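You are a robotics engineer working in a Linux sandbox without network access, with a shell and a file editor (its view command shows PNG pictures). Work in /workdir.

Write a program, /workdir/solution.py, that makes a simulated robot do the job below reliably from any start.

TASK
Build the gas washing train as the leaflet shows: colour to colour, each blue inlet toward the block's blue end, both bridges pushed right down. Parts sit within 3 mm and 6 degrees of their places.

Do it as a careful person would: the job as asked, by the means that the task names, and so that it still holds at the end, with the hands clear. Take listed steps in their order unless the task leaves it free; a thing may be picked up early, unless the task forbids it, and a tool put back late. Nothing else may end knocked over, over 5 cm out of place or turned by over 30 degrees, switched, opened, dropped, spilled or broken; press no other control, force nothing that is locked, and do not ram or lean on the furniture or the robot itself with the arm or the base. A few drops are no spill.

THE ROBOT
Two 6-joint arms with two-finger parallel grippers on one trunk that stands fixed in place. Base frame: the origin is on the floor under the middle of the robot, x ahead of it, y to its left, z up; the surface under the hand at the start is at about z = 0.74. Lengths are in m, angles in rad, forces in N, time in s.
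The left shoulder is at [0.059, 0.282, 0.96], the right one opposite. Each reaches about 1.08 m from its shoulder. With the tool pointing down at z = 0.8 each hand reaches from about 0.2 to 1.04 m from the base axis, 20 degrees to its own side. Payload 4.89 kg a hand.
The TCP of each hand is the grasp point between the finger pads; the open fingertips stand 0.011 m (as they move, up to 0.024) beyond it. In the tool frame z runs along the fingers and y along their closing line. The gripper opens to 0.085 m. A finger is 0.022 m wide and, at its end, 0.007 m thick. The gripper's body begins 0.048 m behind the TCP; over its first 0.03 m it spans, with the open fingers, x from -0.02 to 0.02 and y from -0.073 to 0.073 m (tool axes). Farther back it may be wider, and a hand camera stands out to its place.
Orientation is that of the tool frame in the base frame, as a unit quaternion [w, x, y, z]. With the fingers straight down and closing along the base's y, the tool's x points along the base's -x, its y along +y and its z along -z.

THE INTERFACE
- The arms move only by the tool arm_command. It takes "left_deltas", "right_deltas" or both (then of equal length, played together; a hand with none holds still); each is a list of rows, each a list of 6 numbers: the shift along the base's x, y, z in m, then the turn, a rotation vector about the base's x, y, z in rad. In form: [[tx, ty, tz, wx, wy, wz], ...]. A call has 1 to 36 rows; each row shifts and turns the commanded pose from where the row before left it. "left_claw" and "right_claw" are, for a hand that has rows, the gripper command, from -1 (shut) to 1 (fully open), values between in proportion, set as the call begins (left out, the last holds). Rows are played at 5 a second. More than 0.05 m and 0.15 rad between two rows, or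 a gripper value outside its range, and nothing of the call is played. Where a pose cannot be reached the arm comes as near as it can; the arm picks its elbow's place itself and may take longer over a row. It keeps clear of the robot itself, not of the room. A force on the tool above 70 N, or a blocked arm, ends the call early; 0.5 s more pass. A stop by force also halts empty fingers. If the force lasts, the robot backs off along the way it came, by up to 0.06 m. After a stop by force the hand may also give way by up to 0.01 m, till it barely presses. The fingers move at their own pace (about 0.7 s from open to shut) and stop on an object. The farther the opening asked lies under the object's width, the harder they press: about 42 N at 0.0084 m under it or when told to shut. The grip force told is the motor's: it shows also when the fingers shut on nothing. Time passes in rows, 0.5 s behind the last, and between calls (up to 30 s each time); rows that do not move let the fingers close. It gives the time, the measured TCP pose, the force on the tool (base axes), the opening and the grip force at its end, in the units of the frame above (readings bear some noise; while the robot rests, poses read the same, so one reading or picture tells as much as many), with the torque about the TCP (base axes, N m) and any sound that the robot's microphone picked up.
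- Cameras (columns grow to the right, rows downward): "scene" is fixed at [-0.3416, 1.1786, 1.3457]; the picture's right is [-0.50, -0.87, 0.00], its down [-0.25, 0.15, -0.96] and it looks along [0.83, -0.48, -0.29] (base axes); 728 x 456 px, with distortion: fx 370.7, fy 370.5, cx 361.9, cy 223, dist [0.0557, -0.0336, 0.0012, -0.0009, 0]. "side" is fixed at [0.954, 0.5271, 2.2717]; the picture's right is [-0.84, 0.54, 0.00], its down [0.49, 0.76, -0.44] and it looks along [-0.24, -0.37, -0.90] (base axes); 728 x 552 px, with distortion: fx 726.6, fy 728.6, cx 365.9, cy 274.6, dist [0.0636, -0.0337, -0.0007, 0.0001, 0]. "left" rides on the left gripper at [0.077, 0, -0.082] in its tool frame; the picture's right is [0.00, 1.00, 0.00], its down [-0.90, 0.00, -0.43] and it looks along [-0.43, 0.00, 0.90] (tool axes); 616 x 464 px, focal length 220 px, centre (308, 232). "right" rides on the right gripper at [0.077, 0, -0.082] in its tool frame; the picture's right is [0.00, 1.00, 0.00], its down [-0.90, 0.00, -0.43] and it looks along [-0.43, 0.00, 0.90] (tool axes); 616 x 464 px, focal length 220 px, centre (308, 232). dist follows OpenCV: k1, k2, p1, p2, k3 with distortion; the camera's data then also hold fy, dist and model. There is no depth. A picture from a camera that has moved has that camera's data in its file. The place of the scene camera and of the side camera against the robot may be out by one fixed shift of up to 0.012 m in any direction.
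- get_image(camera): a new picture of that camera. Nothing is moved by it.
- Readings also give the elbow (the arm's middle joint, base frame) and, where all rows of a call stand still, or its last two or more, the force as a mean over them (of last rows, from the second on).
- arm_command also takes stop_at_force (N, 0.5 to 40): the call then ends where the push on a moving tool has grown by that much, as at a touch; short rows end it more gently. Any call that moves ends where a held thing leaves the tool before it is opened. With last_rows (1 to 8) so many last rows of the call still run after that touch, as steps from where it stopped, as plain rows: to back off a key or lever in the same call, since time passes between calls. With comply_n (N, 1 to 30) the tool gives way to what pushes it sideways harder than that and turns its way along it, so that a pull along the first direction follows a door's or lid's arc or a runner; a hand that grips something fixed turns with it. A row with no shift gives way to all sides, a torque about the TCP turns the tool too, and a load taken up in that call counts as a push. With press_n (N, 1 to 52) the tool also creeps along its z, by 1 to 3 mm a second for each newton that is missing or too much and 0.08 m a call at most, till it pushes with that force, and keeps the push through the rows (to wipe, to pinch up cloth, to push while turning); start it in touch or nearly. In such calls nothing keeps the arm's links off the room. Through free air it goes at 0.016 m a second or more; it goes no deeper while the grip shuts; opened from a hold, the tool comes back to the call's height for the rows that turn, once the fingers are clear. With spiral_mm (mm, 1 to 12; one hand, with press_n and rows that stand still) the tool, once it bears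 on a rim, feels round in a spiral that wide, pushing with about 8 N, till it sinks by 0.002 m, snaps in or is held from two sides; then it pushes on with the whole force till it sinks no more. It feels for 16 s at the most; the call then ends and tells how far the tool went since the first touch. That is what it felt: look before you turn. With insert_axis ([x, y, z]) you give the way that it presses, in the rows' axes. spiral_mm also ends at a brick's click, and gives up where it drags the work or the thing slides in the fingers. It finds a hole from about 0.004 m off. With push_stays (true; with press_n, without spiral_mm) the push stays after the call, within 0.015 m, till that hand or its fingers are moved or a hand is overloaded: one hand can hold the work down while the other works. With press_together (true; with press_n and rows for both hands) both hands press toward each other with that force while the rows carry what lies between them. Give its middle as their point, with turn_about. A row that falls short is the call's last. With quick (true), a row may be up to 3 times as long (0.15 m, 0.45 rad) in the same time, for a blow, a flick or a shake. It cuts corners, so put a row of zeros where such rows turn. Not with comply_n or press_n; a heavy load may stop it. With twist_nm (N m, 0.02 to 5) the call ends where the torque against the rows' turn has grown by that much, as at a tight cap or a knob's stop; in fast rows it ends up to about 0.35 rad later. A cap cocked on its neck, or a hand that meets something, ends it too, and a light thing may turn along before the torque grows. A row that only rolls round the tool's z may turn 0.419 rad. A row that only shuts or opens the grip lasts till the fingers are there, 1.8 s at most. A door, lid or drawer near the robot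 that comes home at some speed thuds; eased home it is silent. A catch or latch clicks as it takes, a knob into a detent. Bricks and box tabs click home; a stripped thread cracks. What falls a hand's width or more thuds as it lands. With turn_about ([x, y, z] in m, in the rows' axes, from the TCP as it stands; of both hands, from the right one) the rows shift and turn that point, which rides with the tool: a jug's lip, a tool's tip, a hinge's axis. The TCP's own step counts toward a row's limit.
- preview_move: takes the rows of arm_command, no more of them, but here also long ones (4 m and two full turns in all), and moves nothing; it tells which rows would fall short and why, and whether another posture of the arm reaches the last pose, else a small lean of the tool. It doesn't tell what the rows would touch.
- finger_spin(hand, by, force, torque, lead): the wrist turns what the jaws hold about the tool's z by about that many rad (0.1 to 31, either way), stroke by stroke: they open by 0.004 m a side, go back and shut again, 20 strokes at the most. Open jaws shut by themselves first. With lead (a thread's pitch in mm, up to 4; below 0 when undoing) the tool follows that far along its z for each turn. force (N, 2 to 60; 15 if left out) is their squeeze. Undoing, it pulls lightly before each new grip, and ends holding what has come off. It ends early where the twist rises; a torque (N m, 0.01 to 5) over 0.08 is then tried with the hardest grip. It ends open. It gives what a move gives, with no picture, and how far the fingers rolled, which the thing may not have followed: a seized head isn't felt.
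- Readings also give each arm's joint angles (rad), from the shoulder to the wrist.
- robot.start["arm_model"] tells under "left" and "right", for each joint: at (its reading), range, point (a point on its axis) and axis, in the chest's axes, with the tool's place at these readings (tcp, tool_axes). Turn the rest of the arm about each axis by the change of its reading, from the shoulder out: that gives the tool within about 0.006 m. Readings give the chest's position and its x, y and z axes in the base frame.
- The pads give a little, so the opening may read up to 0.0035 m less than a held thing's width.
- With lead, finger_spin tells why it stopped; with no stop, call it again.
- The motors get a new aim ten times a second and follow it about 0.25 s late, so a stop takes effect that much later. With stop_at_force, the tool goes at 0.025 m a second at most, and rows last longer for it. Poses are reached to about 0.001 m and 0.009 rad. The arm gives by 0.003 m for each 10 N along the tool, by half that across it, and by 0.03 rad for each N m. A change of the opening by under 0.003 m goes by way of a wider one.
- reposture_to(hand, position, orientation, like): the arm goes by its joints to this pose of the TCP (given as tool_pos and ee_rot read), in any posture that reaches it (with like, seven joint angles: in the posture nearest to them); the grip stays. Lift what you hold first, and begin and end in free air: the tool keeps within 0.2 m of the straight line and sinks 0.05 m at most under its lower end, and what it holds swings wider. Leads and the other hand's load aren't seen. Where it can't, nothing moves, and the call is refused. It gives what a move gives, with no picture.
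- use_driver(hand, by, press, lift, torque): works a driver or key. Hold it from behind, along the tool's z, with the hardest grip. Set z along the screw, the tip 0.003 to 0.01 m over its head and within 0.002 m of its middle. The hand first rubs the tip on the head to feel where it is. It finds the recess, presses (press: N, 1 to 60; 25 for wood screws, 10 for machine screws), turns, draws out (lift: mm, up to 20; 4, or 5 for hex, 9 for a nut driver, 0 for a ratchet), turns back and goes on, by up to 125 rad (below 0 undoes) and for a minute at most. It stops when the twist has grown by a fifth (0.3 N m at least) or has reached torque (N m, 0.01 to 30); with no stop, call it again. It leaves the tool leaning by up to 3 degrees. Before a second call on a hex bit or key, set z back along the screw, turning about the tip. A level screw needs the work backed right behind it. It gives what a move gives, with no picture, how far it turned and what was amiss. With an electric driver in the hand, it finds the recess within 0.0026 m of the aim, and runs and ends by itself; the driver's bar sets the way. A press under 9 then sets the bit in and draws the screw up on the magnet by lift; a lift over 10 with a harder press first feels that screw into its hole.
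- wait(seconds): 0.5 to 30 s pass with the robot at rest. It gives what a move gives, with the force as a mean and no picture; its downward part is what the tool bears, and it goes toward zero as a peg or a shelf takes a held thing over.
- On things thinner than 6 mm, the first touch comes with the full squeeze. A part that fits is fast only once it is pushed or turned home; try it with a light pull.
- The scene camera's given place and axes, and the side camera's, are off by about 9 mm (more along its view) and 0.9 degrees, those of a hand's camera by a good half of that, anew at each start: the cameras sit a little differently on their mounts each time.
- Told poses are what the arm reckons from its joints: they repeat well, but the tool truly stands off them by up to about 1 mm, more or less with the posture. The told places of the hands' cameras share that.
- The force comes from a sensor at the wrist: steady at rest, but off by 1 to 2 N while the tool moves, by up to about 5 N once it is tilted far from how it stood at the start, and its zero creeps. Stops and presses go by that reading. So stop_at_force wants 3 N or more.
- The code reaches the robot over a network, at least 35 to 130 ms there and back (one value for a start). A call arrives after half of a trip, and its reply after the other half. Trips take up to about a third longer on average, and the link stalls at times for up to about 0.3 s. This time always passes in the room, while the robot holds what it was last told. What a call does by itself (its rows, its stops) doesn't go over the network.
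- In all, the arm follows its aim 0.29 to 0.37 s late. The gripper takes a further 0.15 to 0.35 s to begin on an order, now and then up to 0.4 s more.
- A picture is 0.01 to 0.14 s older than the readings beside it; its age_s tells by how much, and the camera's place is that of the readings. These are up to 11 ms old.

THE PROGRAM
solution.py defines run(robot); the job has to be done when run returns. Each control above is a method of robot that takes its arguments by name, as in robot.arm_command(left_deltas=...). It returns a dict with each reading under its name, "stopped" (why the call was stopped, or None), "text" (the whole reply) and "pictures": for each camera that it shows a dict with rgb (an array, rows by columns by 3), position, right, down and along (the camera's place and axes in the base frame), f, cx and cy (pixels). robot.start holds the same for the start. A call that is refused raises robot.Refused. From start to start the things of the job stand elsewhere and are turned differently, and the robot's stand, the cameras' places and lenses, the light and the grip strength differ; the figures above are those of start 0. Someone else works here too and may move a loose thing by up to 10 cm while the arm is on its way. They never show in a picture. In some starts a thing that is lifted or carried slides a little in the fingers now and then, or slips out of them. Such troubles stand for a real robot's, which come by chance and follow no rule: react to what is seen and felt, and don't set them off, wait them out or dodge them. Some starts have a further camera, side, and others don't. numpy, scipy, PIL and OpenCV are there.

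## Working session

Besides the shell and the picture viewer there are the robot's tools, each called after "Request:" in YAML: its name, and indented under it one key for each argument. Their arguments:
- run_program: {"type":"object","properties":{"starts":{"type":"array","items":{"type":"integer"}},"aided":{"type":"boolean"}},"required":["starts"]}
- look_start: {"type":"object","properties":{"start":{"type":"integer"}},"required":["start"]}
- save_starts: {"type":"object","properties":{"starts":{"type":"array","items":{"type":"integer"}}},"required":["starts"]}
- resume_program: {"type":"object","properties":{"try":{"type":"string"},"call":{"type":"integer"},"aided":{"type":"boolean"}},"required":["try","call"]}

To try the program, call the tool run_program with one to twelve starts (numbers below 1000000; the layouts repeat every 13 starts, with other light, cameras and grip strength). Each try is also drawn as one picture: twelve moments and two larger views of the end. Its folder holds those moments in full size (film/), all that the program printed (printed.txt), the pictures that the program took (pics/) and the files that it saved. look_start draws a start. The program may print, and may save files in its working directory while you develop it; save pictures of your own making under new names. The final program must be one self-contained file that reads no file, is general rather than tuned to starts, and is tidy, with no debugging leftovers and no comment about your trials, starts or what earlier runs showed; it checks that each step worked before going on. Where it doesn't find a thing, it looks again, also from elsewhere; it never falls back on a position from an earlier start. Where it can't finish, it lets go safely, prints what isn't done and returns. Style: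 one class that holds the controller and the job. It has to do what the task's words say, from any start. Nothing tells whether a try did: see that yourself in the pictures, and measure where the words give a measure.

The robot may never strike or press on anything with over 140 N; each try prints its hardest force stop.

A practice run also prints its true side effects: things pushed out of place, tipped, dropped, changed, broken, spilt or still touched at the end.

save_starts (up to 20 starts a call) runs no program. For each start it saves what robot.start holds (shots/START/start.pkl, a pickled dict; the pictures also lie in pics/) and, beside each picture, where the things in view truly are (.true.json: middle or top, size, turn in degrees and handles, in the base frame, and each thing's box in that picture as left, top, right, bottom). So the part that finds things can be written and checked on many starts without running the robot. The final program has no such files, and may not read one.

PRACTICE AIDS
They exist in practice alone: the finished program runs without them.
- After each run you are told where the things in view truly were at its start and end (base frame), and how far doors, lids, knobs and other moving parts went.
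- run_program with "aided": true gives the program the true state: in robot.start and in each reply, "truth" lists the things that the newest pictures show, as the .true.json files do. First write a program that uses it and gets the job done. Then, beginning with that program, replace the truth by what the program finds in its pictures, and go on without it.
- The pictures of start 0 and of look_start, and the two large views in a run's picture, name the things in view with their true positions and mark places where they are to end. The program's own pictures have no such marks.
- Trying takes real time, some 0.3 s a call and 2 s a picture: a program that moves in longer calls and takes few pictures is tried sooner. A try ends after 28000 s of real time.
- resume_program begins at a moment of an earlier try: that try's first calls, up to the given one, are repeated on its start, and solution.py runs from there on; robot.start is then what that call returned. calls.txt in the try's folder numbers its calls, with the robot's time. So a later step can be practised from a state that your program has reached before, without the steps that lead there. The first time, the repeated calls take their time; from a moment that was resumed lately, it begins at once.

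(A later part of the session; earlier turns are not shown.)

```bash
cd /workdir; cat dev/kin.py dev/parts.py dev/space.py
```

```text
from core import *


def arm_of(model, chest):
    """Link lengths of an arm, and the mirror that makes a right arm of it."""
    points, axes = np.array(model["point"]) + chest, np.array(model["axis"])
    across = axes[1]

    def planar(a, b):
        return np.linalg.norm(np.cross(b - a, across))

    tcp = np.array(model["tcp"]) + chest
    tool_z = np.array(model["tool_axes"])[:, 2]
    wrist_link = np.linalg.norm(np.cross(points[6] - points[5], tool_z))
    hand = (tcp - points[5]) @ tool_z
    mirror = np.array([1.0, axes[0][2], 1.0])
    return Record(base=points[0] * mirror, mirror=mirror, offset=abs((points[5] - points[0]) @ across),
                  upper=planar(points[1], points[3]), fore=planar(points[3], points[4]),
                  wrist=wrist_link, hand=hand, limits=np.delete(np.array(model["range"]), 2, 0))


def joints_for(arm, poses):
    """Joint angles for tool poses, elbow up; not-a-number where a pose is out of reach."""
    tool_x, tool_z = poses[..., :3, 0] * arm.mirror, poses[..., :3, 2] * arm.mirror
    wrist = poses[..., :3, 3] * arm.mirror - arm.hand * tool_z - arm.base
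    with np.errstate(invalid="ignore"):
        pan = np.arctan2(wrist[..., 1], wrist[..., 0]) - np.arcsin(arm.offset / np.hypot(wrist[..., 0], wrist[..., 1]))
        out = np.stack([np.cos(pan), np.sin(pan), 0 * pan], -1)
        across = np.cross(Z, out)
        link = unit(np.cross(tool_z, across))
        reach = np.sum((wrist - arm.wrist * link) * out, -1)
        rise = (wrist - arm.wrist * link)[..., 2]
        elbow = np.arccos((reach ** 2 + rise ** 2 - arm.upper ** 2 - arm.fore ** 2) / (2 * arm.upper * arm.fore))
        lift = np.arctan2(reach, rise) - np.arctan2(arm.fore * np.sin(elbow), arm.upper + arm.fore * np.cos(elbow))
        pitch = np.arctan2(-link[..., 2], np.sum(link * out, -1))
        swing = np.arccos(np.sum(tool_z * across, -1))
        roll = np.arctan2(np.sum(tool_x * np.cross(link, tool_z), -1), -np.sum(tool_x * link, -1))
    return np.stack([pan, lift, elbow, lift + elbow - pitch, swing, roll], -1)


def arm_shape(arm, joints):
    """Tool poses, and the places of shoulder, elbow (two sides), forearm end, wrist corner and wrist."""
    pan, lift, elbow, bend, swing, roll = np.moveaxis(joints[..., None], -2, 0)
    out = np.concatenate([np.cos(pan), np.sin(pan), 0 * pan], -1)
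    across = np.cross(Z, out)
    pitch = lift + elbow - bend
    link = np.cos(pitch) * out - np.sin(pitch) * Z
    knee = arm.base + arm.upper * (np.sin(lift) * out + np.cos(lift) * Z)
    end = knee + arm.fore * (np.sin(lift + elbow) * out + np.cos(lift + elbow) * Z)
    side = arm.offset * across
    wrist = end + side + arm.wrist * link
    tool_z = np.cos(swing) * across + np.sin(swing) * np.cross(across, link)
    tool_x = -np.cos(roll) * link + np.sin(roll) * np.cross(link, tool_z)
    tool_x, tool_z, tcp = (vector * arm.mirror for vector in (tool_x, tool_z, wrist + arm.hand * tool_z))
    poses = np.zeros(joints.shape[:-1] + (4, 4))
    poses[..., :3, :] = np.stack([tool_x, np.cross(tool_z, tool_x), tool_z, tcp], -1)
    poses[..., 3, 3] = 1
    return poses, np.stack([arm.base + side, knee + side, knee, end, end + side, wrist], -2) * arm.mirror


def finger_reach(width):
    """How far the fingertips stand beyond the TCP at an opening."""
    return np.sqrt(0.0575 ** 2 - (width / 2 - 0.0057) ** 2) - 0.033
from kin import *

COLOURS = ("red", "yellow", "green")
TONES = COLOURS + ("blue", "white")
TABLE = 0.74
SURVEY_HEIGHT = 0.32
BACK_OFF = 0.075
BRIDGE_SEAT = 35.5
STEP_SCALE = np.array([1, 1, 1, 0.2, 0.2, 0.2])
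PITCH, BLOCK_TOP, SOCKET_FLOOR = 76, 34, 8.5
BOTTLE_TOP, NIPPLE_X, NIPPLE_TOP, SLEEVE_X = 105, 17, 52, 21
DIP_TUBE = {"red": 45, "yellow": 85, "green": 85}
ANY_POSE = np.full(6, FREE)
STANDING = np.array([FREE, FREE, 0.3 * MM, 0, 0, FREE])


def moved(part, pose, slack=None):
    """A copy of a part to try another pose with."""
    return Record(**{**vars(part), "pose": pose, "slack": part.slack if slack is None else np.array(slack, float)})


def new_part(kind, solids, marks=(), colour=None, **more):
    part = Record(kind=kind, colour=colour, name=f"{colour} {kind}" if colour else kind, solids=solids,
                  marks=list(marks), pose=None, basis=np.eye(4), slack=np.array(ANY_POSE), support=0.0, samples=0)
    vars(part).update(more, skin=np.pad(np.vstack([body.skin for body in solids]), ((0, 0), (0, 1))))
    return part


def block_model():
    top = BLOCK_TOP
    marks = [edge_marks([(-106, -38, top), (122, -38, top), (122, 38, top), (-106, 38, top)], closed=False),
             edge_marks([(-106.2, -35, top), (-106.2, 35, top)], "blue", closed=False, step=3)]
    for index, colour in enumerate(COLOURS):
        x = (index - 1) * PITCH
        marks += [circle_marks(x, 0, top, 21.5), circle_marks(x, -29.7, top, 5.2, colour, 16)]
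    return new_part("block", [box((-126, 122), (-38, 38), (0, top))], marks, slack=STANDING, needs=0.8)


def rack_model():
    solids = [box((-62.5, 62.5), (-85, 85), (0, 12)), box((-62.5, -6.5), (-85, 85), (82, 100))]
    solids += [box((-62.5, -6.5), ys, (12, 82)) for ys in ((-85, -79), (79, 85))]
    solids += [lathe([(3, 12), (3, 34)], x=43.5, y=y, clear=True) for y in (-61, -19, 19, 61)]
    marks = [rectangle_marks((-62.5, -6.5), (-85, 85), 100),
             edge_marks([(-6.5, -85, 12), (62.5, -85, 12), (62.5, 85, 12), (-6.5, 85, 12)], closed=False)]
    marks += [circle_marks(-34.5, y, 100, 13) for y in (-56, 0, 56)]
    return new_part("rack", solids, marks, slack=STANDING, needs=0.7)


def leaflet_model():
    corners = np.array([(-210, -96, 3), (210, -96, 3), (210, 45, 263), (-210, 45, 263)])
    slope = unit(corners[2] - corners[1])
    sheet = frame(np.c_[X, slope, np.cross(X, slope)], corners[:2].mean(0) * MM)
    solids = [box((-212, 212), (0, 299), (-6, 1), pose=sheet), box((-210, 210), (-96, 96), (0, 2))]
    marks = [edge_marks(corners, "white", sheet[:3, 2], step=12)]
    return new_part("leaflet", solids, marks, slack=STANDING, needs=0.6)


def probes(tone, weight, *rings):
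    """Places that should (weight above 0) or should not show a tone, as rings of x, radius, z and count."""
    points = np.vstack([ring(count) * radius + (x, 0, z) for x, radius, z, count in rings]) * MM
    return Record(tone=tone, points=points, weight=weight / len(points))


def bottle_model(colour):
    solids = [lathe([(20.8, 0), (20.8, 76)]), lathe([(17, 76), (17, BOTTLE_TOP)])]
    signs = [probes(colour, 1, (0, 20.8, 61, 16)), probes(colour, -0.5, (0, 0, 61, 1)),
             probes(colour, -0.7, (0, 33, 61, 8), (0, 20.8, 40, 8), (0, 20.8, 82, 8))]
    return new_part("bottle", solids, [band_marks(20.8, (53.2, 68.5), colour)], colour, signs=signs, tone=colour,
                    anchor=np.array([0, 0, 61 * MM]), blob=14 * MM, needs=0.45,
                    entries=(0.036,))


def head_model(colour):
    nipple = [(3.87, NIPPLE_TOP - 1.8), (2.9, NIPPLE_TOP - 0.3)]
    solids = [lathe([(16.8, 0), (16.8, 14), (14.8, 15.9)], tone=colour),
              lathe([(10.3, -21), (11.8, -18), (12.25, 0)], tone="white"),
              lathe([(3.87, 32)] + nipple, x=NIPPLE_X, tone="white"),
              lathe([(3.87, 35.5)] + nipple, x=-NIPPLE_X, tone="blue"),
              lathe([(5.95, 30.3), (5.95, 35.5)], x=-NIPPLE_X, tone="blue"),
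              lathe([(4.5 if colour == "green" else 3.2, -DIP_TUBE[colour]), (3.2, -21)], clear=True)]
    for side in (-1, 1):
        solids += [lathe([(4, 0), (4, 17)], x=side * 4.5, z=16, lean=side * 45, clear=True),
                   lathe([(4, 26.5), (4, 32)], x=side * NIPPLE_X, clear=True)]
    signs = [probes(colour, 1, (0, 13, 8, 8)), probes(colour, -0.5, (0, 9, -8, 4), (0, 9, 24, 4), (0, 24, 8, 8)),
             probes("blue", 1, (-NIPPLE_X, 0, 33, 1), (-NIPPLE_X, 0, 40, 1), (-NIPPLE_X, 0, 47, 1)),
             probes("blue", -0.7, (-NIPPLE_X, 13, 40, 4)),
             probes("white", 0.3, (NIPPLE_X, 0, 37, 1), (NIPPLE_X, 0, 47, 1)), probes("white", 0.3, (0, 7, -12, 4))]
    return new_part("head", solids, (), colour, signs=signs, tone=colour, anchor=np.array([0, 0, 8 * MM]),
                    blob=7 * MM, needs=0.52, entries=((DIP_TUBE[colour] + 14) * MM, 0.028))


def bridge_model():
    solids = [lathe([(7.55, 0), (7.55, 17.5), (5.6, 19.6)], x=side * SLEEVE_X, tone="red") for side in (-1, 1)]
    solids += [lathe([(4.5, 19), (4.5, 40)], x=side * SLEEVE_X, clear=True) for side in (-1, 1)]
    solids += [lathe([(4.5, -22), (4.5, 22)], z=41.3, lean=90, clear=True)]
    signs = [probes("red", 1, *[(side * SLEEVE_X, 3, z, 3) for side in (-1, 1) for z in (4, 15)]),
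             probes("red", -1, *[(side * SLEEVE_X, 15, 9.5, 6) for side in (-1, 1)])]
    return new_part("bridge", solids, signs=signs, tone="red", anchor=np.array([SLEEVE_X, 0, 9.5]) * MM,
                    blob=4 * MM, needs=0.6, entries=(0.024,))
from search import *

OPEN = 0.0852


def beads(start, end, count, radius, xs=(0,)):
    """Spheres along a line in the tool's y-z plane, in millimetres."""
    return [(x, y, z, radius) for y, z in np.linspace(start, end, count) for x in xs]


def finger_spheres(width):
    """One finger's linkage and its mirror image: x, y, z and radius in the tool frame."""
    half, tip = width / 2 / MM, finger_reach(width) / MM
    knuckle = np.array([55, -63]) + np.array([7, -24]) * width / OPEN
    joint, heel = (half + 7.5, tip - 44.5), (half + 25.5, tip - 51)
    finger = (beads((half, tip), (half + 7.5, tip), 2, 0, np.linspace(-11, 11, 5))
              + beads((half + 3.75, tip - 3.75), (half + 3.75, tip - 33.75), 7, 3.75, np.linspace(-7.3, 7.3, 4))
              + beads((half + 7, tip - 13), (half + 7, tip - 38), 4, 6.5, (-1.5, 1.5))
              + beads((13.2, -77.5), joint, 7, 6.5, (-13, -4.5, 4.5, 13))
              + beads(knuckle, heel, 5, 6.5, (-7, 7)) + beads(joint, heel, 3, 6.5, (-7, 7))
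              + beads((30, -84), knuckle, 4, 7, (-6.5, 6.5)))
    finger = np.array(finger) * MM
    return np.vstack([finger, finger * (1, -1, 1, 1)])


def gripper_spheres(width):
    body = (beads((-13, -61), (13, -61), 3, 11, (-9, 9)) + beads((-27, -84), (27, -84), 4, 16, (-8, 8))
            + beads((0, -120), (0, -210), 5, 41) + beads((-6, -99), (6, -99), 2, 23, (82,))
            + beads((0, -110), (0, -110), 1, 17, (52,)) + beads((-6, -102), (6, -102), 2, 21, (-37,)))
    return np.vstack([finger_spheres(width), np.array(body) * MM])


def placed(poses, spheres):
    """Spheres given in a moving frame, at each of its poses."""
    centres = spheres[:, :3] @ np.swapaxes(poses[:, :3, :3], 1, 2) + poses[:, None, :3, 3]
    return np.dstack([centres, np.broadcast_to(spheres[:, 3], centres.shape[:2])])


def link_spheres(skeleton):
    """Spheres of shoulder and upper arm (8), forearm (8) and wrist (4)."""
    links = ((0, 1, 8, 0.062), (2, 3, 8, 0.052), (4, 5, 4, 0.05))
    centres = np.concatenate([np.linspace(skeleton[:, a], skeleton[:, b], count, axis=1)
                              for a, b, count, _ in links], axis=1)
    radii = np.concatenate([[radius] * count for _, _, count, radius in links])
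    return np.dstack([centres, np.broadcast_to(radii, centres.shape[:2])])


def gaps_between(first, second):
    distances = np.linalg.norm(first[:, :, None, :3] - second[:, None, :, :3], axis=3)
    return (distances - first[:, :, None, 3] - second[:, None, :, 3]).min((1, 2))


def obstacles_of(parts, skip=()):
    obstacles = []
    for part in parts:
        for body in part.solids:
            if not any(body is other for other in skip):
                points = apply(part.pose, body.points)
                obstacles.append((body.planes @ invert(part.pose), points.min(0), points.max(0)))
    return obstacles


def clearance(spheres, obstacles, floor=-np.inf, far=0.03):
    """For each set of spheres, the least gap to the obstacles and the floor, up to far."""
    least = np.minimum((spheres[..., 2] - spheres[..., 3]).min(1) - floor, far)
    lows, highs = spheres[..., :3] - spheres[..., 3:] - far, spheres[..., :3] + spheres[..., 3:] + far
    lowest, highest = lows.min(1), highs.max(1)
    for planes, low, high in obstacles:
        near = np.flatnonzero(np.all((lowest < high) & (highest > low), axis=1))
        sets, members = np.nonzero(np.all((lows[near] < high) & (highs[near] > low), axis=2))
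        chosen = spheres[near[sets], members]
        gaps = (chosen[:, :3] @ planes[:, :3].T + planes[:, 3]).max(1) - chosen[:, 3]
        np.minimum.at(least, near[sets], gaps)
    return least


def step_between(start, end):
    """Shift and rotation vector, in base axes, from one pose to another."""
    rotation = end[..., :3, :3] @ np.swapaxes(start[..., :3, :3], -1, -2)
    return np.concatenate([end[..., :3, 3] - start[..., :3, 3], Rotation.from_matrix(rotation).as_rotvec()], -1)


def straight(start, end, stride):
    step = step_between(start, end)
    count = int(np.ceil(max(np.linalg.norm(step[:3]) / stride, np.linalg.norm(step[3:]) / (3 * stride), 1)))
    return np.array([frame(turn(step[3:] * share) @ start[:3, :3], start[:3, 3] + step[:3] * share)
                     for share in np.linspace(0, 1, count + 1)])


def sweep(arm, start, end, stride):
    """Tool poses along a straight line in joint space."""
    poses = arm_shape(arm, np.linspace(start, end, 9))[0]
    steps = step_between(poses[:-1], poses[1:])
    longest = max(np.linalg.norm(steps[:, :3], axis=1).max(), np.linalg.norm(steps[:, 3:], axis=1).max() / 3.2)
    return arm_shape(arm, np.linspace(start, end, int(8 * longest / stride) + 2))[0]


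def tool_down(yaw, pitch=0.0):
    return turn(Z * yaw) @ np.diag([-1.0, 1.0, -1.0]) @ turn(Y * pitch)


def handle(part, held, width, azimuths, options, fits=True):
    """Ways to grip a round piece of a part, as tool poses in the part's frame.

    An option is a tilt from the part's axis, the place (x, z) of the grip, how far the fingertips
    reach past it, how far the pads stand aside, and a cost. Grips that foul the part are left out."""
    poses, frames, costs = [], [], []
    for (tilt, x, z, depth, aside, cost), azimuth, side in itertools.product(options, azimuths, (0, np.pi)):
        grip = upright((x * MM, 0, z * MM), np.radians(azimuth))
        reach = (aside * MM, 0, depth * MM - finger_reach(width))
        poses.append(grip @ frame(turn(Y * np.radians(tilt + 180))) @ upright(reach, side))
        frames.append(grip)
        costs.append(cost)
    poses = np.array(poses)
    rest = obstacles_of([moved(part, np.eye(4))], [part.solids[index] for index in held])
    gaps = clearance(placed(poses, gripper_spheres(width)), rest)
    for back in (0, 0.015, 0.03, 0.05):
        gaps = np.minimum(gaps, clearance(placed(poses @ shift(-Z * back), gripper_spheres(width + 8 * MM)), rest))
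    keep = gaps > 1.2 * MM
    costs = np.array(costs) + 0.5 * ramp(gaps, 4 * MM, 0)
    return Record(width=width, poses=poses[keep], frames=np.array(frames)[keep], costs=costs[keep], fits=fits)


def handles_of(part):
    """A part's grips; those without .fits only serve to stand it up or to move it aside."""
    around = np.arange(0, 360, 10)
    if part.kind == "bottle":
        options = [(tilt, 0, z, 9, 0, cost) for tilt in (0, 12, 24, 36, 48, 60, 90) for z, cost in ((60, 0), (66, 0.1))]
        return [handle(part, (0,), 0.0416, around[::2], options)]
    if part.kind == "head":
        options = [(0, 0, 8, 5.5, 0, 0), (12, 0, 9.5, 5, 0, 0.1)]
        options += [(tilt, 0, 9, 5.5, 0, 0.1) for tilt in (24, 35, 45, 55, 65)]
        options += [(tilt, 0, 8, 7, 0, 0.1) for tilt in (75, 90, 105, 120)]
        return [handle(part, (0,), 0.0336, around, options)]
    bow = [(tilt, 0, 41, 7, 0, tilt / 30) for tilt in (0, 12, 24)]
    leaning = [(tilt, 0, 41, 7, 0, 0) for tilt in (0, 15, 30, 45)]
    sleeve = [(tilt, x, 12, 5, 0, 0.3) for tilt in (15, 30, 45, 60, 90) for x in (-SLEEVE_X, SLEEVE_X)]
    both = [(tilt, 0, 10, 4.5, 0, 0.2) for tilt in (0, 15, 30, 75, 90)]
    both += [(45, 0, 11.5, 0, aside, 0.2) for aside in (-3, 3)]
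    return [handle(part, (4,), 0.009, (0, 180), bow), handle(part, (4,), 0.009, (0, 180), leaning, False),
            handle(part, (0, 1), 0.0151, (0, 180), sleeve, False), handle(part, (0, 1), 0.0571, (90, 270), both, False)]


def tightness(gaps):
    """The cost of passing things at these gaps."""
    return np.where(gaps > 1 * MM, 2 * ramp(gaps, 9 * MM, 0) ** 2, np.inf)


def lean_of(poses):
    return np.arccos(np.clip(-poses[..., 2, 2], -1, 1))


def near_pose(pose, seat):
    """Whether a part has found its way into a place, though it may not sit right yet."""
    if pose is None or seat is None:
        return False
    offset = invert(seat) @ pose
    return np.hypot(*offset[:2, 3]) < 5 * MM and abs(offset[2, 3]) < 14 * MM and tilt_of(offset) < 0.2
```

```bash
cd /workdir; cat dev/main.py
```

```text
from scipy.spatial import ConvexHull
from space import *

HANDS = ("left", "right")


class Setback(Exception):
    """A step did not work out; the job looks again and goes on from what it sees."""


class GasTrain:
    def __init__(self, robot):
        self.robot, self.reading = robot, robot.start
        chest = np.array(robot.start["chest position"])
        self.arms = {hand: arm_of(robot.start["arm_model"][hand], chest) for hand in HANDS}
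        self.trims = {hand: np.eye(4) for hand in HANDS}
        self.gains = {hand: [] for hand in HANDS}
        self.calibrated = set()
        self.hand = "right"
        self.table = TABLE
        self.held = None
        self.views = [self.view_of(hand, robot.start["pictures"][hand]) for hand in HANDS]
        self.mount = invert(self.tool()) @ self.views[1].told
        self.room_points = [point for hand in HANDS for point in
                            (self.shoulder(hand), self.tool(hand)[:3, 3])]
        self.block, self.rack, self.leaflet = block_model(), rack_model(), leaflet_model()
        self.bottles = [bottle_model(colour) for colour in COLOURS]
        self.heads = [head_model(colour) for colour in COLOURS]
        self.bridges = [bridge_model(), bridge_model()]
        self.loose = self.bottles + self.heads + self.bridges
        for part in self.loose:
            part.handles, part.failed, part.adjusted = handles_of(part), [], 0
        self.table_points = []
        self.chance = np.random.default_rng(0)

    def note(self, *words):
        pass

    # Readings and pictures

    def tool(self, hand=None):
        hand = hand or self.hand
        w, x, y, z = self.reading[f"{hand}_ee_rot"]
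        return frame(Rotation.from_quat([x, y, z, w]).as_matrix(), self.reading[f"{hand}_tool_pos"])

    def shoulder(self, hand=None):
        arm = self.arms[hand or self.hand]
        return arm.base * arm.mirror

    def width(self, hand=None):
        return float(np.clip(self.reading[f"{hand or self.hand}_width"], 0, OPEN))

    def view_of(self, hand, picture):
        self.gains[hand].append(white_gains(picture["rgb"]))
        view = new_view(picture, self.trims[hand], np.median(self.gains[hand][:10], axis=0))
        fingers = placed(self.tool(hand)[None], finger_spheres(self.width(hand)))[0]
        mask_out(view, fingers, 1 * MM if hand in self.calibrated else 7 * MM)
        return view

    def picture(self):
        view = self.view_of(self.hand, self.robot.get_image(camera=self.hand)["pictures"][self.hand])
        self.views = self.views[-15:] + [view]
        return view

    def known(self, *but):
        parts = [self.block, self.rack, self.leaflet] + self.loose
        return [part for part in parts if part.pose is not None and not any(part is other for other in but)]

    # Room to move

    def free(self, poses, hand=None):
        """Which tool poses the arm can take, clear of the robot itself and above the known part of the room."""
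        hand = hand or self.hand
        arm, other = self.arms[hand], HANDS[hand == "left"]
        joints = joints_for(arm, poses)
        good = np.all((joints > arm.limits[:, 0] + 0.04) & (joints < arm.limits[:, 1] - 0.04), axis=1)
        good &= (joints[:, 2] > 0.25) & (np.abs(joints[:, 4] - np.pi / 2) < 1.3)
        poses, skeleton = poses[good], arm_shape(arm, joints[good])[1]
        links, body = link_spheres(skeleton), placed(poses, gripper_spheres(OPEN)[-10:])
        column = np.array([[np.r_[arm.base * arm.mirror - Z * drop, 0.075] for drop in (0, 0.06, 0.12, 0.18)]])
        own = np.minimum(gaps_between(np.hstack([body, links[:, 15:]]), links[:, :8]), gaps_between(body, column))
        own = np.minimum(own, gaps_between(body[:, 5:], links[:, 8:16]))
        walls = ConvexHull(np.array(self.room_points + [part.pose[:3, 3] for part in self.known()])[:, :2]).equations
        beyond = (skeleton[:, [3, 5], :2] @ walls[:, :2].T + walls[:, 2]).max(2)
        good[good] = (own > 0.015) & np.all(beyond < (0.2, 0.1), axis=1)
        return good

    def gaps(self, poses, obstacles, width, hand=None):
        """The least gap between the arm, with its gripper, and the obstacles or the table at each pose."""
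        arm = self.arms[hand or self.hand]
        links = link_spheres(arm_shape(arm, joints_for(arm, poses))[1])
        return clearance(np.hstack([placed(poses, gripper_spheres(width)), links[:, 8:]]), obstacles, self.table)

    def route(self, start, goal, width, load=None, hand=None):
        """The lowest way from one tool pose to another that clears everything, or None."""
        hand = hand or self.hand
        arm = self.arms[hand]
        obstacles = obstacles_of(self.known(load.part if load else None))

        def raised(pose, height, inward):
            toward = unit((arm.base * arm.mirror - pose[:3, 3]) * (1, 1, 0))
            return shift(Z * max(height - pose[2, 3], 0) + toward * inward) @ pose

        low = min(start[2, 3], goal[2, 3])
        for rise, inward in itertools.product((0, 0.05, 0.1, 0.15, 0.21, 0.28, 0.36), (0, 0.05, 0.12, -0.08)):
            stops = [start, raised(start, low + rise, inward), raised(goal, low + rise, inward), goal]
            joints = joints_for(arm, np.array(stops if rise else [start, goal]))
            if not np.isfinite(joints).all():
                continue
            poses = np.vstack([sweep(arm, a, b, 0.012) for a, b in zip(joints, joints[1:])])
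            run = np.r_[0, np.cumsum(np.linalg.norm(step_between(poses[:-1], poses[1:]) * STEP_SCALE, axis=1))]
            if not self.free(poses, hand)[run > 0.03].all():
                continue
            gaps = self.gaps(poses, obstacles, width, hand)
            if load:
                gaps = np.minimum(gaps, clearance(placed(poses @ load.grip, load.part.skin), obstacles, self.table))
            wanted = np.minimum(np.minimum(gaps[0] + 0.1 * run, gaps[-1] + 0.1 * (run[-1] - run)) - 2 * MM, 0.02)
            if np.all(gaps >= wanted):
                legs = [sweep(arm, a, b, 0.036) for a, b in zip(joints, joints[1:]) if np.abs(a - b).max() > 1e-6]
                return np.vstack([start[None]] + legs)
        return None

    # Moves

    def follow(self, poses, width=None, **options):
        """Plays the steps between the poses; tells whether the move ran to its end."""
        rows = step_between(poses[:-1], poses[1:]).tolist() + [[0.0] * 6]
        if width is not None:
            options[f"{self.hand}_claw"] = float(np.clip(2 * width / OPEN - 1, -1, 1))
        for first in range(0, len(rows), 36):
            self.reading = self.robot.arm_command(**{f"{self.hand}_deltas": rows[first:first + 36]}, **options)
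            if self.reading["stopped"]:
                return False
        return True

    def travel(self, goal, width=None):
        poses = self.route(self.tool(), goal, max(self.width(), width or 0), self.held)
        if poses is None:
            raise Setback("no free way for the arm")
        if not self.follow(poses, width) or np.linalg.norm(step_between(self.tool(), goal) * STEP_SCALE) > 0.008:
            raise Setback("the arm did not arrive")

    def park(self):
        arm = self.arms[self.hand]
        goal = frame(tool_down(0), arm.base * arm.mirror + (0.3, 0, 0.2))
        self.room_points.append(goal[:3, 3])
        self.travel(goal)

    def use(self, hand):
        """Makes this the working hand; the other one waits beside its shoulder."""
        if hand != self.hand:
            self.park()
            self.hand = hand
        if hand not in self.calibrated:
            self.calibrate()

    # Looking

    def viewpoint(self, target, rotation, distance):
        camera = rotation @ self.mount[:3, :3]
        return frame(camera, target - camera[:, 2] * distance) @ invert(self.mount)

    def circle(self, target, pitches):
        """Pictures of a place from several sides, from above everything that may stand on the table."""
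        views = []
        outward = target - self.shoulder()
        yaws = np.arctan2(outward[1], outward[0]) + np.linspace(-2.2, 2.2, len(pitches))
        joints = joints_for(self.arms[self.hand], self.tool())
        poses = []
        for yaw, pitch in zip(yaws, pitches):
            options = np.array([self.viewpoint(target, tool_down(yaw, pitch + extra), 0.3) for extra in (0, 0.15, -0.15, 0.3)])
            along = options[:, :3, :3] @ self.mount[:3, 2]
            options[:, :3, 3] += along * ((self.table + SURVEY_HEIGHT - options[:, 2, 3]) / along[:, 2])[:, None]
            poses += list(options[self.free(options)][:1])
        rolls = joints_for(self.arms[self.hand], np.array(poses).reshape(-1, 4, 4))[:, 5]
        if len(poses) and abs(rolls[-1] - joints[5]) < abs(rolls[0] - joints[5]):
            poses.reverse()
        for pose in poses:
            self.travel(pose, OPEN)
            views.append(self.picture())
        return views

    def close_ups(self, part, count=2):
        """Pictures of a part from nearby, from different sides."""
        target, arm = apply(part.pose, part.anchor), self.arms[self.hand]
        options = itertools.product(np.radians(np.arange(0, 360, 20)), (-0.15, 0.1, 0.35), (0.19, 0.235, 0.29))
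        poses = np.array([self.viewpoint(target, tool_down(yaw, pitch), distance) for yaw, pitch, distance in options])
        poses = poses[self.free(poses) & (poses[:, 2, 3] > self.table + 0.145)]
        poses = poses[self.gaps(poses, obstacles_of(self.known()), self.width()) > 0.025]
        eyes = (poses @ self.mount)[:, :3, 3]
        spots = apply(part.pose, np.vstack([sign.points for sign in part.signs if sign.weight > 0]))
        spots[:, 2] += 3 * MM
        costs = np.array([3 * hidden(eye, spots, self.known(part)).mean() + 6 * np.linalg.norm(eye - target)
                          for eye in eyes])
        sights = unit(eyes - target)
        costs += 2 * ramp(sights[:, 2] if len(poses) else 0, 0.8, 1)
        views = []
        while len(views) < count and np.isfinite(costs).any():
            index = np.argmin(costs + 0.25 * np.abs(joints_for(arm, poses) - joints_for(arm, self.tool())).max(1))
            costs[index] = np.inf
            if self.route(self.tool(), poses[index], self.width()) is not None:
                self.travel(poses[index])
                views.append(self.picture())
                costs += 3 * ramp(sights @ sights[index], 0.7, 0.95)
        return views

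    def find_standing(self, part, views, near, reach, slack=None):
        """Searches the views for the block, the rack or the leaflet; tells whether it is there."""
        trials = [moved(part, guess, slack) for guess in
                  standing_guesses(part, views, np.maximum(near - reach, (0.1, -np.inf, 0)), near + reach)]
        for trial in trials:
            trial.pose[2, 3] = self.table
            refine([trial], views, self.known(part), (7, 4, 2, 1.5))
        best = max(trials, key=lambda trial: trial.support * (trial.samples > 100), default=None)
        self.note("standing", best)
        if best is None or best.samples <= 100 or best.support < part.needs:
            return False
        part.pose = upright(np.r_[best.pose[:2, 3], self.table], yaw_of(best.pose))
        return True

    def fitted(self, part, guess, views, reaches=(4, 2.5, 1.5, 1.5)):
        """The part's pose that suits the views best near a guess, with .support 0 if it cannot lie there."""
        others = self.known(part)
        stands = part.kind == "bottle" and tilt_of(guess) < 0.02
        slack = ANY_POSE if part.kind != "bottle" else (FREE, FREE, 0.7 * MM, 0, 0, 0) if stands else (FREE,) * 5 + (0,)
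        trial = moved(part, guess, slack)
        refine([trial], views, others, reaches)
        sunk = clearance(placed(trial.pose[None], part.skin), [], self.table)[0] < -4 * MM
        if sunk or trial.samples < 25 or tilt_of(trial.pose) > 2.2:
            trial.support = 0.0
        return trial

    def find_loose(self, parts, views, near, reach):
        """Searches the views round a place for these parts; those that are not there lose their pose."""
        earlier = [part.pose for part in parts]
        for part in parts:
            part.pose = None
        volume = tone_volume(views, self.known(), np.r_[near[:2] - reach, self.table + 2 * MM],
                             np.r_[near[:2] + reach, self.table + 0.175])
        for part, before in zip(parts, earlier):
            guesses = [pose for pose in [before] + self.seats(part) if pose is not None]
            if part.kind == "bottle":
                guesses += upright_guesses(part, volume, self.table, 2)
            elif part.kind == "head":
                guesses += upright_guesses(part, volume, self.table + 0.1, 1)
                guesses += upright_guesses(part, volume, self.table + (SOCKET_FLOOR + BOTTLE_TOP) * MM, 1)
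            guesses += tumbled_guesses(part, volume, self.table, 12 if part.kind == "bridge" else 3)
            trials = [self.fitted(part, guess, views) for guess in guesses]
            trials = [trial for trial in trials if trial.support > part.needs and self.apart(trial, self.known())]
            if part.kind == "bridge" and all(bridge.pose is None for bridge in self.bridges):
                trials = [trial for trial in trials if any(self.apart(trial, [other]) for other in trials)] or trials
            best = max(trials, key=lambda trial: trial.support * min(trial.samples / 150, 1) ** 0.3, default=None)
            part.pose = best and best.pose
            self.note("found", best or part)

    def apart(self, part, others):
        """Whether none of the part's coloured pieces lies inside an opaque piece of another thing."""
        spots = apply(part.pose, [body.centre for body in part.solids if body.tone == part.tone] or [part.anchor])
        thin = [body for other in others for body in other.solids if body.clear]
        return clearance(np.pad(spots, ((0, 0), (0, 1)))[None], obstacles_of(others, thin))[0] > 3 * MM

    def calibrate(self):
        """Finds how the camera really sits on the hand, from the block seen from several sides."""
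        views = self.circle(self.block.pose[:3, 3] + Z * BLOCK_TOP * MM, (0.2, -0.15, 0.2, -0.15, 0.2))
        trial, trim = moved(self.block, self.block.pose, (FREE, FREE, FREE, 0, 0, FREE)), self.trims[self.hand]
        refine([trial], views, self.known(self.block), (12, 8, 5, 3, 2, 1.5), trim)
        if abs(trial.pose[2, 3] - self.table) < 3 * MM:
            trial.pose[2, 3], trial.slack[2] = self.table, 0
        refine([trial], views, self.known(self.block), (2, 1.5, 1.5), trim)
        self.note("calibrated", trial, step_between(np.eye(4), trim), len(views))
        if trial.support < 0.75 or len(views) < 3:
            trim[:] = np.eye(4)
            raise Setback("the block is not where it was seen")
        self.block.pose, self.table = trial.pose, trial.pose[2, 3]
        self.calibrated.add(self.hand)

    def find_block(self):
        """Looks for the block with both hands, if need be turning them and moving them to other places."""
< truncated lines 279-283 >
...3], self.table + SURVEY_HEIGHT + 0.06])
                if yaw is not None and self.route(self.tool(), pose, OPEN) is not None:
                    self.travel(pose)
                view = self.picture()
                if self.find_standing(self.block, [view], view.told[:3, 3], 0.75, rough):
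                    return
        raise Setback("the block is not to be seen")

    def survey(self):
        """Finds everything afresh, from above the block and the rack and, if parts are missing, from elsewhere."""
        self.views = []
        if self.hand in self.calibrated:
            self.circle(self.block.pose[:3, 3], (0.1, 0, 0.1, 0))
        if not self.views or not self.find_standing(self.block, self.views, self.block.pose[:3, 3], 0.3):
            self.calibrated.clear()
            self.find_block()
            self.views = []
            hand = min(HANDS, key=lambda hand: np.linalg.norm(self.shoulder(hand) - self.block.pose[:3, 3]))
            self.hand = HANDS[hand == "left"]
            self.use(hand)
        middle = self.block.pose[:3, 3]
        if self.find_standing(self.rack, self.views, middle, 0.6):
            self.circle(self.rack.pose[:3, 3] + Z * 0.03, (0, 0, 0, 0))
            self.find_standing(self.rack, self.views, self.rack.pose[:3, 3], 0.15)
            middle = (middle + self.rack.pose[:3, 3]) / 2
        self.find_standing(self.leaflet, self.views, middle, 0.8)
        last_seen = [part.pose for part in self.loose]
        self.find_loose(self.loose, self.views, middle, 0.55)
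        places = [pose[:3, 3] for part, pose in zip(self.loose, last_seen) if part.pose is None and pose is not None]
        for place in places + list(middle + ring(4) * 0.2):
            missing = [part for part in self.loose if part.pose is None]
            if missing:
                views = self.circle(np.r_[place[:2], self.table], (0.1, 0, 0.1, 0))
                self.find_loose(missing, views or self.views, place, 0.35)
        self.table_points += [part.pose[:3, 3] for part in self.known()]

    def inspect(self, part):
        """Measures a part from close by, and makes sure that its neighbours are still where they were."""
        views = self.close_ups(part)
        for other in self.known(part):
            if np.linalg.norm(other.pose[:3, 3] - part.pose[:3, 3]) < 0.22 and other is not self.leaflet:
                trial = moved(other, other.pose, (2 * MM,) * 3 + (0.02,) * 3)
                refine([trial], views, self.known(other), (2, 1.5))
                if trial.samples > 60 and trial.support < 0.25:
                    raise Setback(f"the {other.name} has moved")
        before = part.pose
        best = self.fitted(part, before, views, (7, 4, 2.5, 1.5, 1.5))
        self.note("inspect", best)
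        if best.support > part.needs + 0.1:
            part.pose = best.pose
        else:
            self.find_loose([part], views, apply(before, part.anchor), 0.14)
        if part.pose is None:
            part.pose = before
            raise Setback(f"the {part.name} is not where it was")
        return views

    # Where the parts belong

    def seats(self, part):
        """The poses in which a part is in its place; a bridge has one for each pair of heads."""
        if part.kind != "bridge":
            height = SOCKET_FLOOR + BOTTLE_TOP * (part.kind == "head")
            return [self.block.pose @ shift(np.array([(COLOURS.index(part.colour) - 1) * PITCH, 0, height]) * MM)]
        seats = []
        for first, second in zip(self.heads, self.heads[1:]):
            if self.entered(first) and self.entered(second):
                outlet, inlet = (apply(head.pose, np.array([x, 0, NIPPLE_TOP]) * MM)
                                 for head, x in ((first, NIPPLE_X), (second, -NIPPLE_X)))
                seats.append(upright((outlet + inlet) / 2 - Z * (NIPPLE_TOP - BRIDGE_SEAT) * MM,
                                     np.arctan2(*(inlet - outlet)[1::-1])))
        return seats

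    def seat(self, part):
        """The place that a part is in or, failing that, the first one that is vacant."""
        seats = self.seats(part)
        if part.kind == "bridge":
            other = self.bridges[part is self.bridges[0]]
            seats = [seat for seat in seats if not near_pose(other.pose, seat)]
        return min(seats, key=lambda seat: not near_pose(part.pose, seat), default=None)

    def entered(self, part):
        return near_pose(part.pose, self.seat(part))

    def errors(self, part):
        """How far a part is off its place: sideways, in height, in tilt and in its turn."""
        offset = invert(self.seat(part)) @ part.pose
        period = {"bottle": 1e-6, "head": 2 * np.pi, "bridge": np.pi}[part.kind]
        return np.array([np.hypot(*offset[:2, 3]), abs(offset[2, 3]), tilt_of(offset),
                         abs((yaw_of(offset) + period / 2) % period - period / 2)])

    def in_place(self, part):
        limits = np.array([2 * MM, 1.6 * MM, 0.04, 0.035]) * (1.4 if part.adjusted else 1)
        return self.entered(part) and np.all(self.errors(part) < limits)

    # Planning

    def exits(self, part):
        """Ways, as lists of shifts, by which a part comes free of what it rests on or stands in."""
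        obstacles, axis = obstacles_of(self.known(part)), part.pose[:3, 2]
        skin = placed(part.pose[None], part.skin)
        resting = np.array([clearance(skin, [obstacle])[0] for obstacle in obstacles])
        standing = tilt_of(part.pose) < 0.3
        held = standing and resting.min() < -2.5 * MM
        ways = [[axis * 0.15]] if held else [[Z * 0.15], [unit(axis + Z) * 0.15]]
        ways += [[Z * 0.006, Z * 0.006 + out * far, Z * 0.15 + out * far] for far in (0.025, 0.06)
                 for out in ([axis] * (not standing) + list(ring(8))) * (not held)]
        found = []
        for way in ways:
            shifts = np.vstack([np.linspace(a, b, int(np.linalg.norm(b - a) / 0.005) + 2)[1:]
                                for a, b in zip([0 * Z] + way, way)])
            skin = placed(np.array([shift(step) @ part.pose for step in shifts]), part.skin)
            gaps = np.array([clearance(skin, [obstacle]) for obstacle in obstacles])
            allowed = np.where(held & (resting < -2.5 * MM), -1, np.minimum(resting - 1.5 * MM, 1.5 * MM))
            clear = np.flatnonzero((gaps.min(0) > 0.012) & (shifts[:, 2] > 0.03))
            end = clear[0] + 1 if len(clear) else len(shifts)
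            scraping = np.max(allowed[:, None] - gaps[:, :end], initial=0)
            found.append(Record(shifts=shifts[:end], cost=0.3 * len(way) + scraping / (2 * MM)))
        return sorted(found, key=lambda way: way.cost)[:4]

    def stroke_costs(self, hand, poses, width, opening, shifts, obstacles):
        """What it costs to reach these gripping poses with open fingers and to move from them with shut ones."""
        costs = np.where(lean_of(poses) < 1.2, lean_of(poses) ** 2, np.inf)
        gaps = np.ones(len(poses))
        stations = [(poses @ shift(-Z * back), opening) for back in (0, BACK_OFF, 0.02, 0.045)]
        stations += [(shift(step) @ poses, width) for step in [0 * Z] + list(shifts[::-max(len(shifts) // 4, 1)])]
        for station, gape in stations:
            live = np.flatnonzero(np.isfinite(costs) & (gaps > 1 * MM))
            costs[live[~self.free(station[live], hand)]] = np.inf
            live = live[np.isfinite(costs[live])]
            gaps[live] = np.minimum(gaps[live], self.gaps(station[live], obstacles, gape, hand))
        return costs + tightness(gaps)

    def picks(self, part, hand, handles, exits):
        """The grips by which a hand can take a part where it is, the best first."""
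        obstacles, picks = obstacles_of(self.known(part)), []
        for grip in handles:
            poses, best = part.pose @ grip.poses, {}
            for way, (spare, extra) in itertools.product(exits, ((0.016, 0), (0.008, 0.4))):
                open_ = np.array([index for index in range(len(poses))
                                  if index not in best or best[index].cost > grip.costs[index] + way.cost + extra + 1.2], int)
                costs = self.stroke_costs(hand, poses[open_], grip.width, grip.width + spare, way.shifts, obstacles)
                for index, cost in zip(open_, costs + grip.costs[open_] + way.cost + extra):
                    if cost < (best[index].cost if index in best else np.inf):
                        best[index] = Record(part=part, hand=hand, cost=cost, width=grip.width, exit=way.shifts,
                                             opening=grip.width + spare, grip=invert(grip.poses[index]),
                                             basis=grip.frames[index], fits=grip.fits)
            picks += best.values()
        for pick in picks:
            pick.cost += sum(1.5 for tried in part.failed if np.abs(tried - pick.grip)[:3, :3].max() < 0.35)
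        return sorted(picks, key=lambda pick: pick.cost)

    def pairings(self, picks, goals, goal_costs, entry):
        """Yields (pick, goal) for which the part can also be put down, the cheapest first."""
        if not picks or not len(goals):
            return
        part, hand = picks[0].part, picks[0].hand
        skip = [bottle.solids[1] for bottle in self.bottles if part.kind == "head" and bottle.colour == part.colour]
        obstacles = obstacles_of(self.known(part), skip)
        poses = (goals[None] @ invert(np.array([pick.grip for pick in picks]))[:, None]).reshape(-1, 4, 4)
        base = (np.array([pick.cost for pick in picks])[:, None] + goal_costs).ravel()
        widths = np.repeat([pick.width for pick in picks], len(goals))
        order = np.argsort(base + lean_of(poses) ** 2)
        order = order[lean_of(poses[order]) < 1.2]
        shifts = np.linspace(0, entry, 5)[1:, None] * Z
        for first in range(0, min(len(order), 6000), 500):
            batch = order[first:first + 500]
            costs = base[batch]
            for width in np.unique(widths[batch]):
                same = widths[batch] == width
                costs[same] += self.stroke_costs(hand, poses[batch[same]], width, width + 0.01, shifts, obstacles)
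            for index in np.argsort(costs)[:min(np.isfinite(costs).sum(), 25)]:
                pick, goal = divmod(batch[index], len(goals))
                yield Record(**{**vars(picks[pick]), "cost": costs[index], "goal": goals[goal], "entry": entry})

    def connected(self, plan):
        """Whether the arm has a free way from lifting the part to above its goal."""
        start = shift(plan.exit[-1]) @ plan.part.pose @ invert(plan.grip)
        goal = shift(Z * plan.entry) @ plan.goal @ invert(plan.grip)
        return self.route(start, goal, plan.width, plan, plan.hand) is not None

    def plan_fitting(self, part, picks):
        """A plan that takes the part to its place; a head may go in turned, to be set right afterwards."""
        yaws = np.arange(0, 2 * np.pi, np.pi if part.kind == "bridge" else np.pi / 12)
        goals = np.array([self.seat(part) @ upright((0, 0, 0), yaw) for yaw in yaws])
        costs = (part.kind == "head") * (yaws > 0) * (0.8 - 0.1 * np.cos(yaws))
        plans = self.pairings([pick for pick in picks if pick.fits][:80], goals, costs, part.entries[0])
        return next((plan for plan in itertools.islice(plans, 40) if self.connected(plan)), None)

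    def resting_places(self, part):
        """Poses on the table, among the things known to stand on it, in which a part can be left."""
        corners = np.array(self.table_points)[:, :2]
        sides = ConvexHull(corners).equations
        spots = np.array(list(itertools.product(*(np.arange(low, high, 0.035) for low, high in
                                                  zip(corners.min(0), corners.max(0))))))
        spots = spots[(spots @ sides[:, :2].T + sides[:, 2]).max(1) < -0.04]
        rotation = np.eye(3)
        if part.kind == "head":
            axis = part.pose[:3, 2]
            level = unit(axis * (1, 1, 0)) + Z * (0.0 if part.colour == "red" else 0.14)
            rotation = Rotation.align_vectors([unit(level)], [axis])[0].as_matrix() @ part.pose[:3, :3]
        rest = frame(rotation, -rotation @ part.anchor * (1, 1, 0) - Z * (part.skin[:, :3] @ rotation[2]).min())
        poses = np.array([upright((x, y, self.table), yaw) @ rest for x, y in spots for yaw in np.arange(12) * np.pi / 6])
        poses = poses.reshape(-1, 4, 4)
        gaps = clearance(placed(poses, part.skin[::4]), obstacles_of(self.known(part)), far=0.07)
        return poses[gaps > 0.025], 2 * ramp(gaps[gaps > 0.025], 0.07, 0.025)

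    def plan_setting_down(self, part, picks, onward):
        """A plan that moves a part to a free spot; with onward, one from where it can be fitted."""
        poses, costs = self.resting_places(part)
        costs = costs + self.chance.uniform(0, 0.5, len(costs))
        chosen = np.argsort(costs)[:150]
        start, plans, seen = part.pose, [], []
        for plan in itertools.islice(self.pairings(picks[:40], poses[chosen], costs[chosen], 0.04), 120):
            if any(np.array_equal(plan.goal, goal) for goal in seen) or not (self.held or self.connected(plan)):
                continue
            seen.append(plan.goal)
            if not onward:
                return plan
            part.pose = plan.goal
            after = self.plan_fitting(part, self.picks(part, self.hand, part.handles[:1], self.exits(part)[:1]))
            part.pose = start
            if after:
                plan.cost += after.cost
                plans.append(plan)
            if len(plans) > 4 or len(seen) > 30:
                break
        return min(plans, key=lambda plan: plan.cost, default=None)

    def plan(self, part):
        """The next transfer that brings a part nearer to its place: (plan, whether it ends there)."""
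        hands, exits = (self.hand, HANDS[self.hand == "left"]), self.exits(part)
        for hand in hands:
            picks = self.picks(part, hand, part.handles, exits)
            direct = self.plan_fitting(part, picks)
            if direct and direct.cost < 4.5:
                return direct, True
            detour = self.plan_setting_down(part, picks, True)
            if direct and (not detour or direct.cost < detour.cost):
                return direct, True
            if detour:
                return detour, False
        blockers = [other for other in self.loose if other.pose is not None and not self.entered(other)
                    and np.linalg.norm(other.pose[:3, 3] - part.pose[:3, 3]) < 0.15]
        blockers.sort(key=lambda other: np.linalg.norm(other.pose[:3, 3] - part.pose[:3, 3]))
        for other, hand in itertools.product(blockers, hands):
            plan = self.plan_setting_down(other, self.picks(other, hand, other.handles, self.exits(other)), False)
            if plan:
                return plan, False
        raise Setback(f"the {part.name} cannot be gripped")
```

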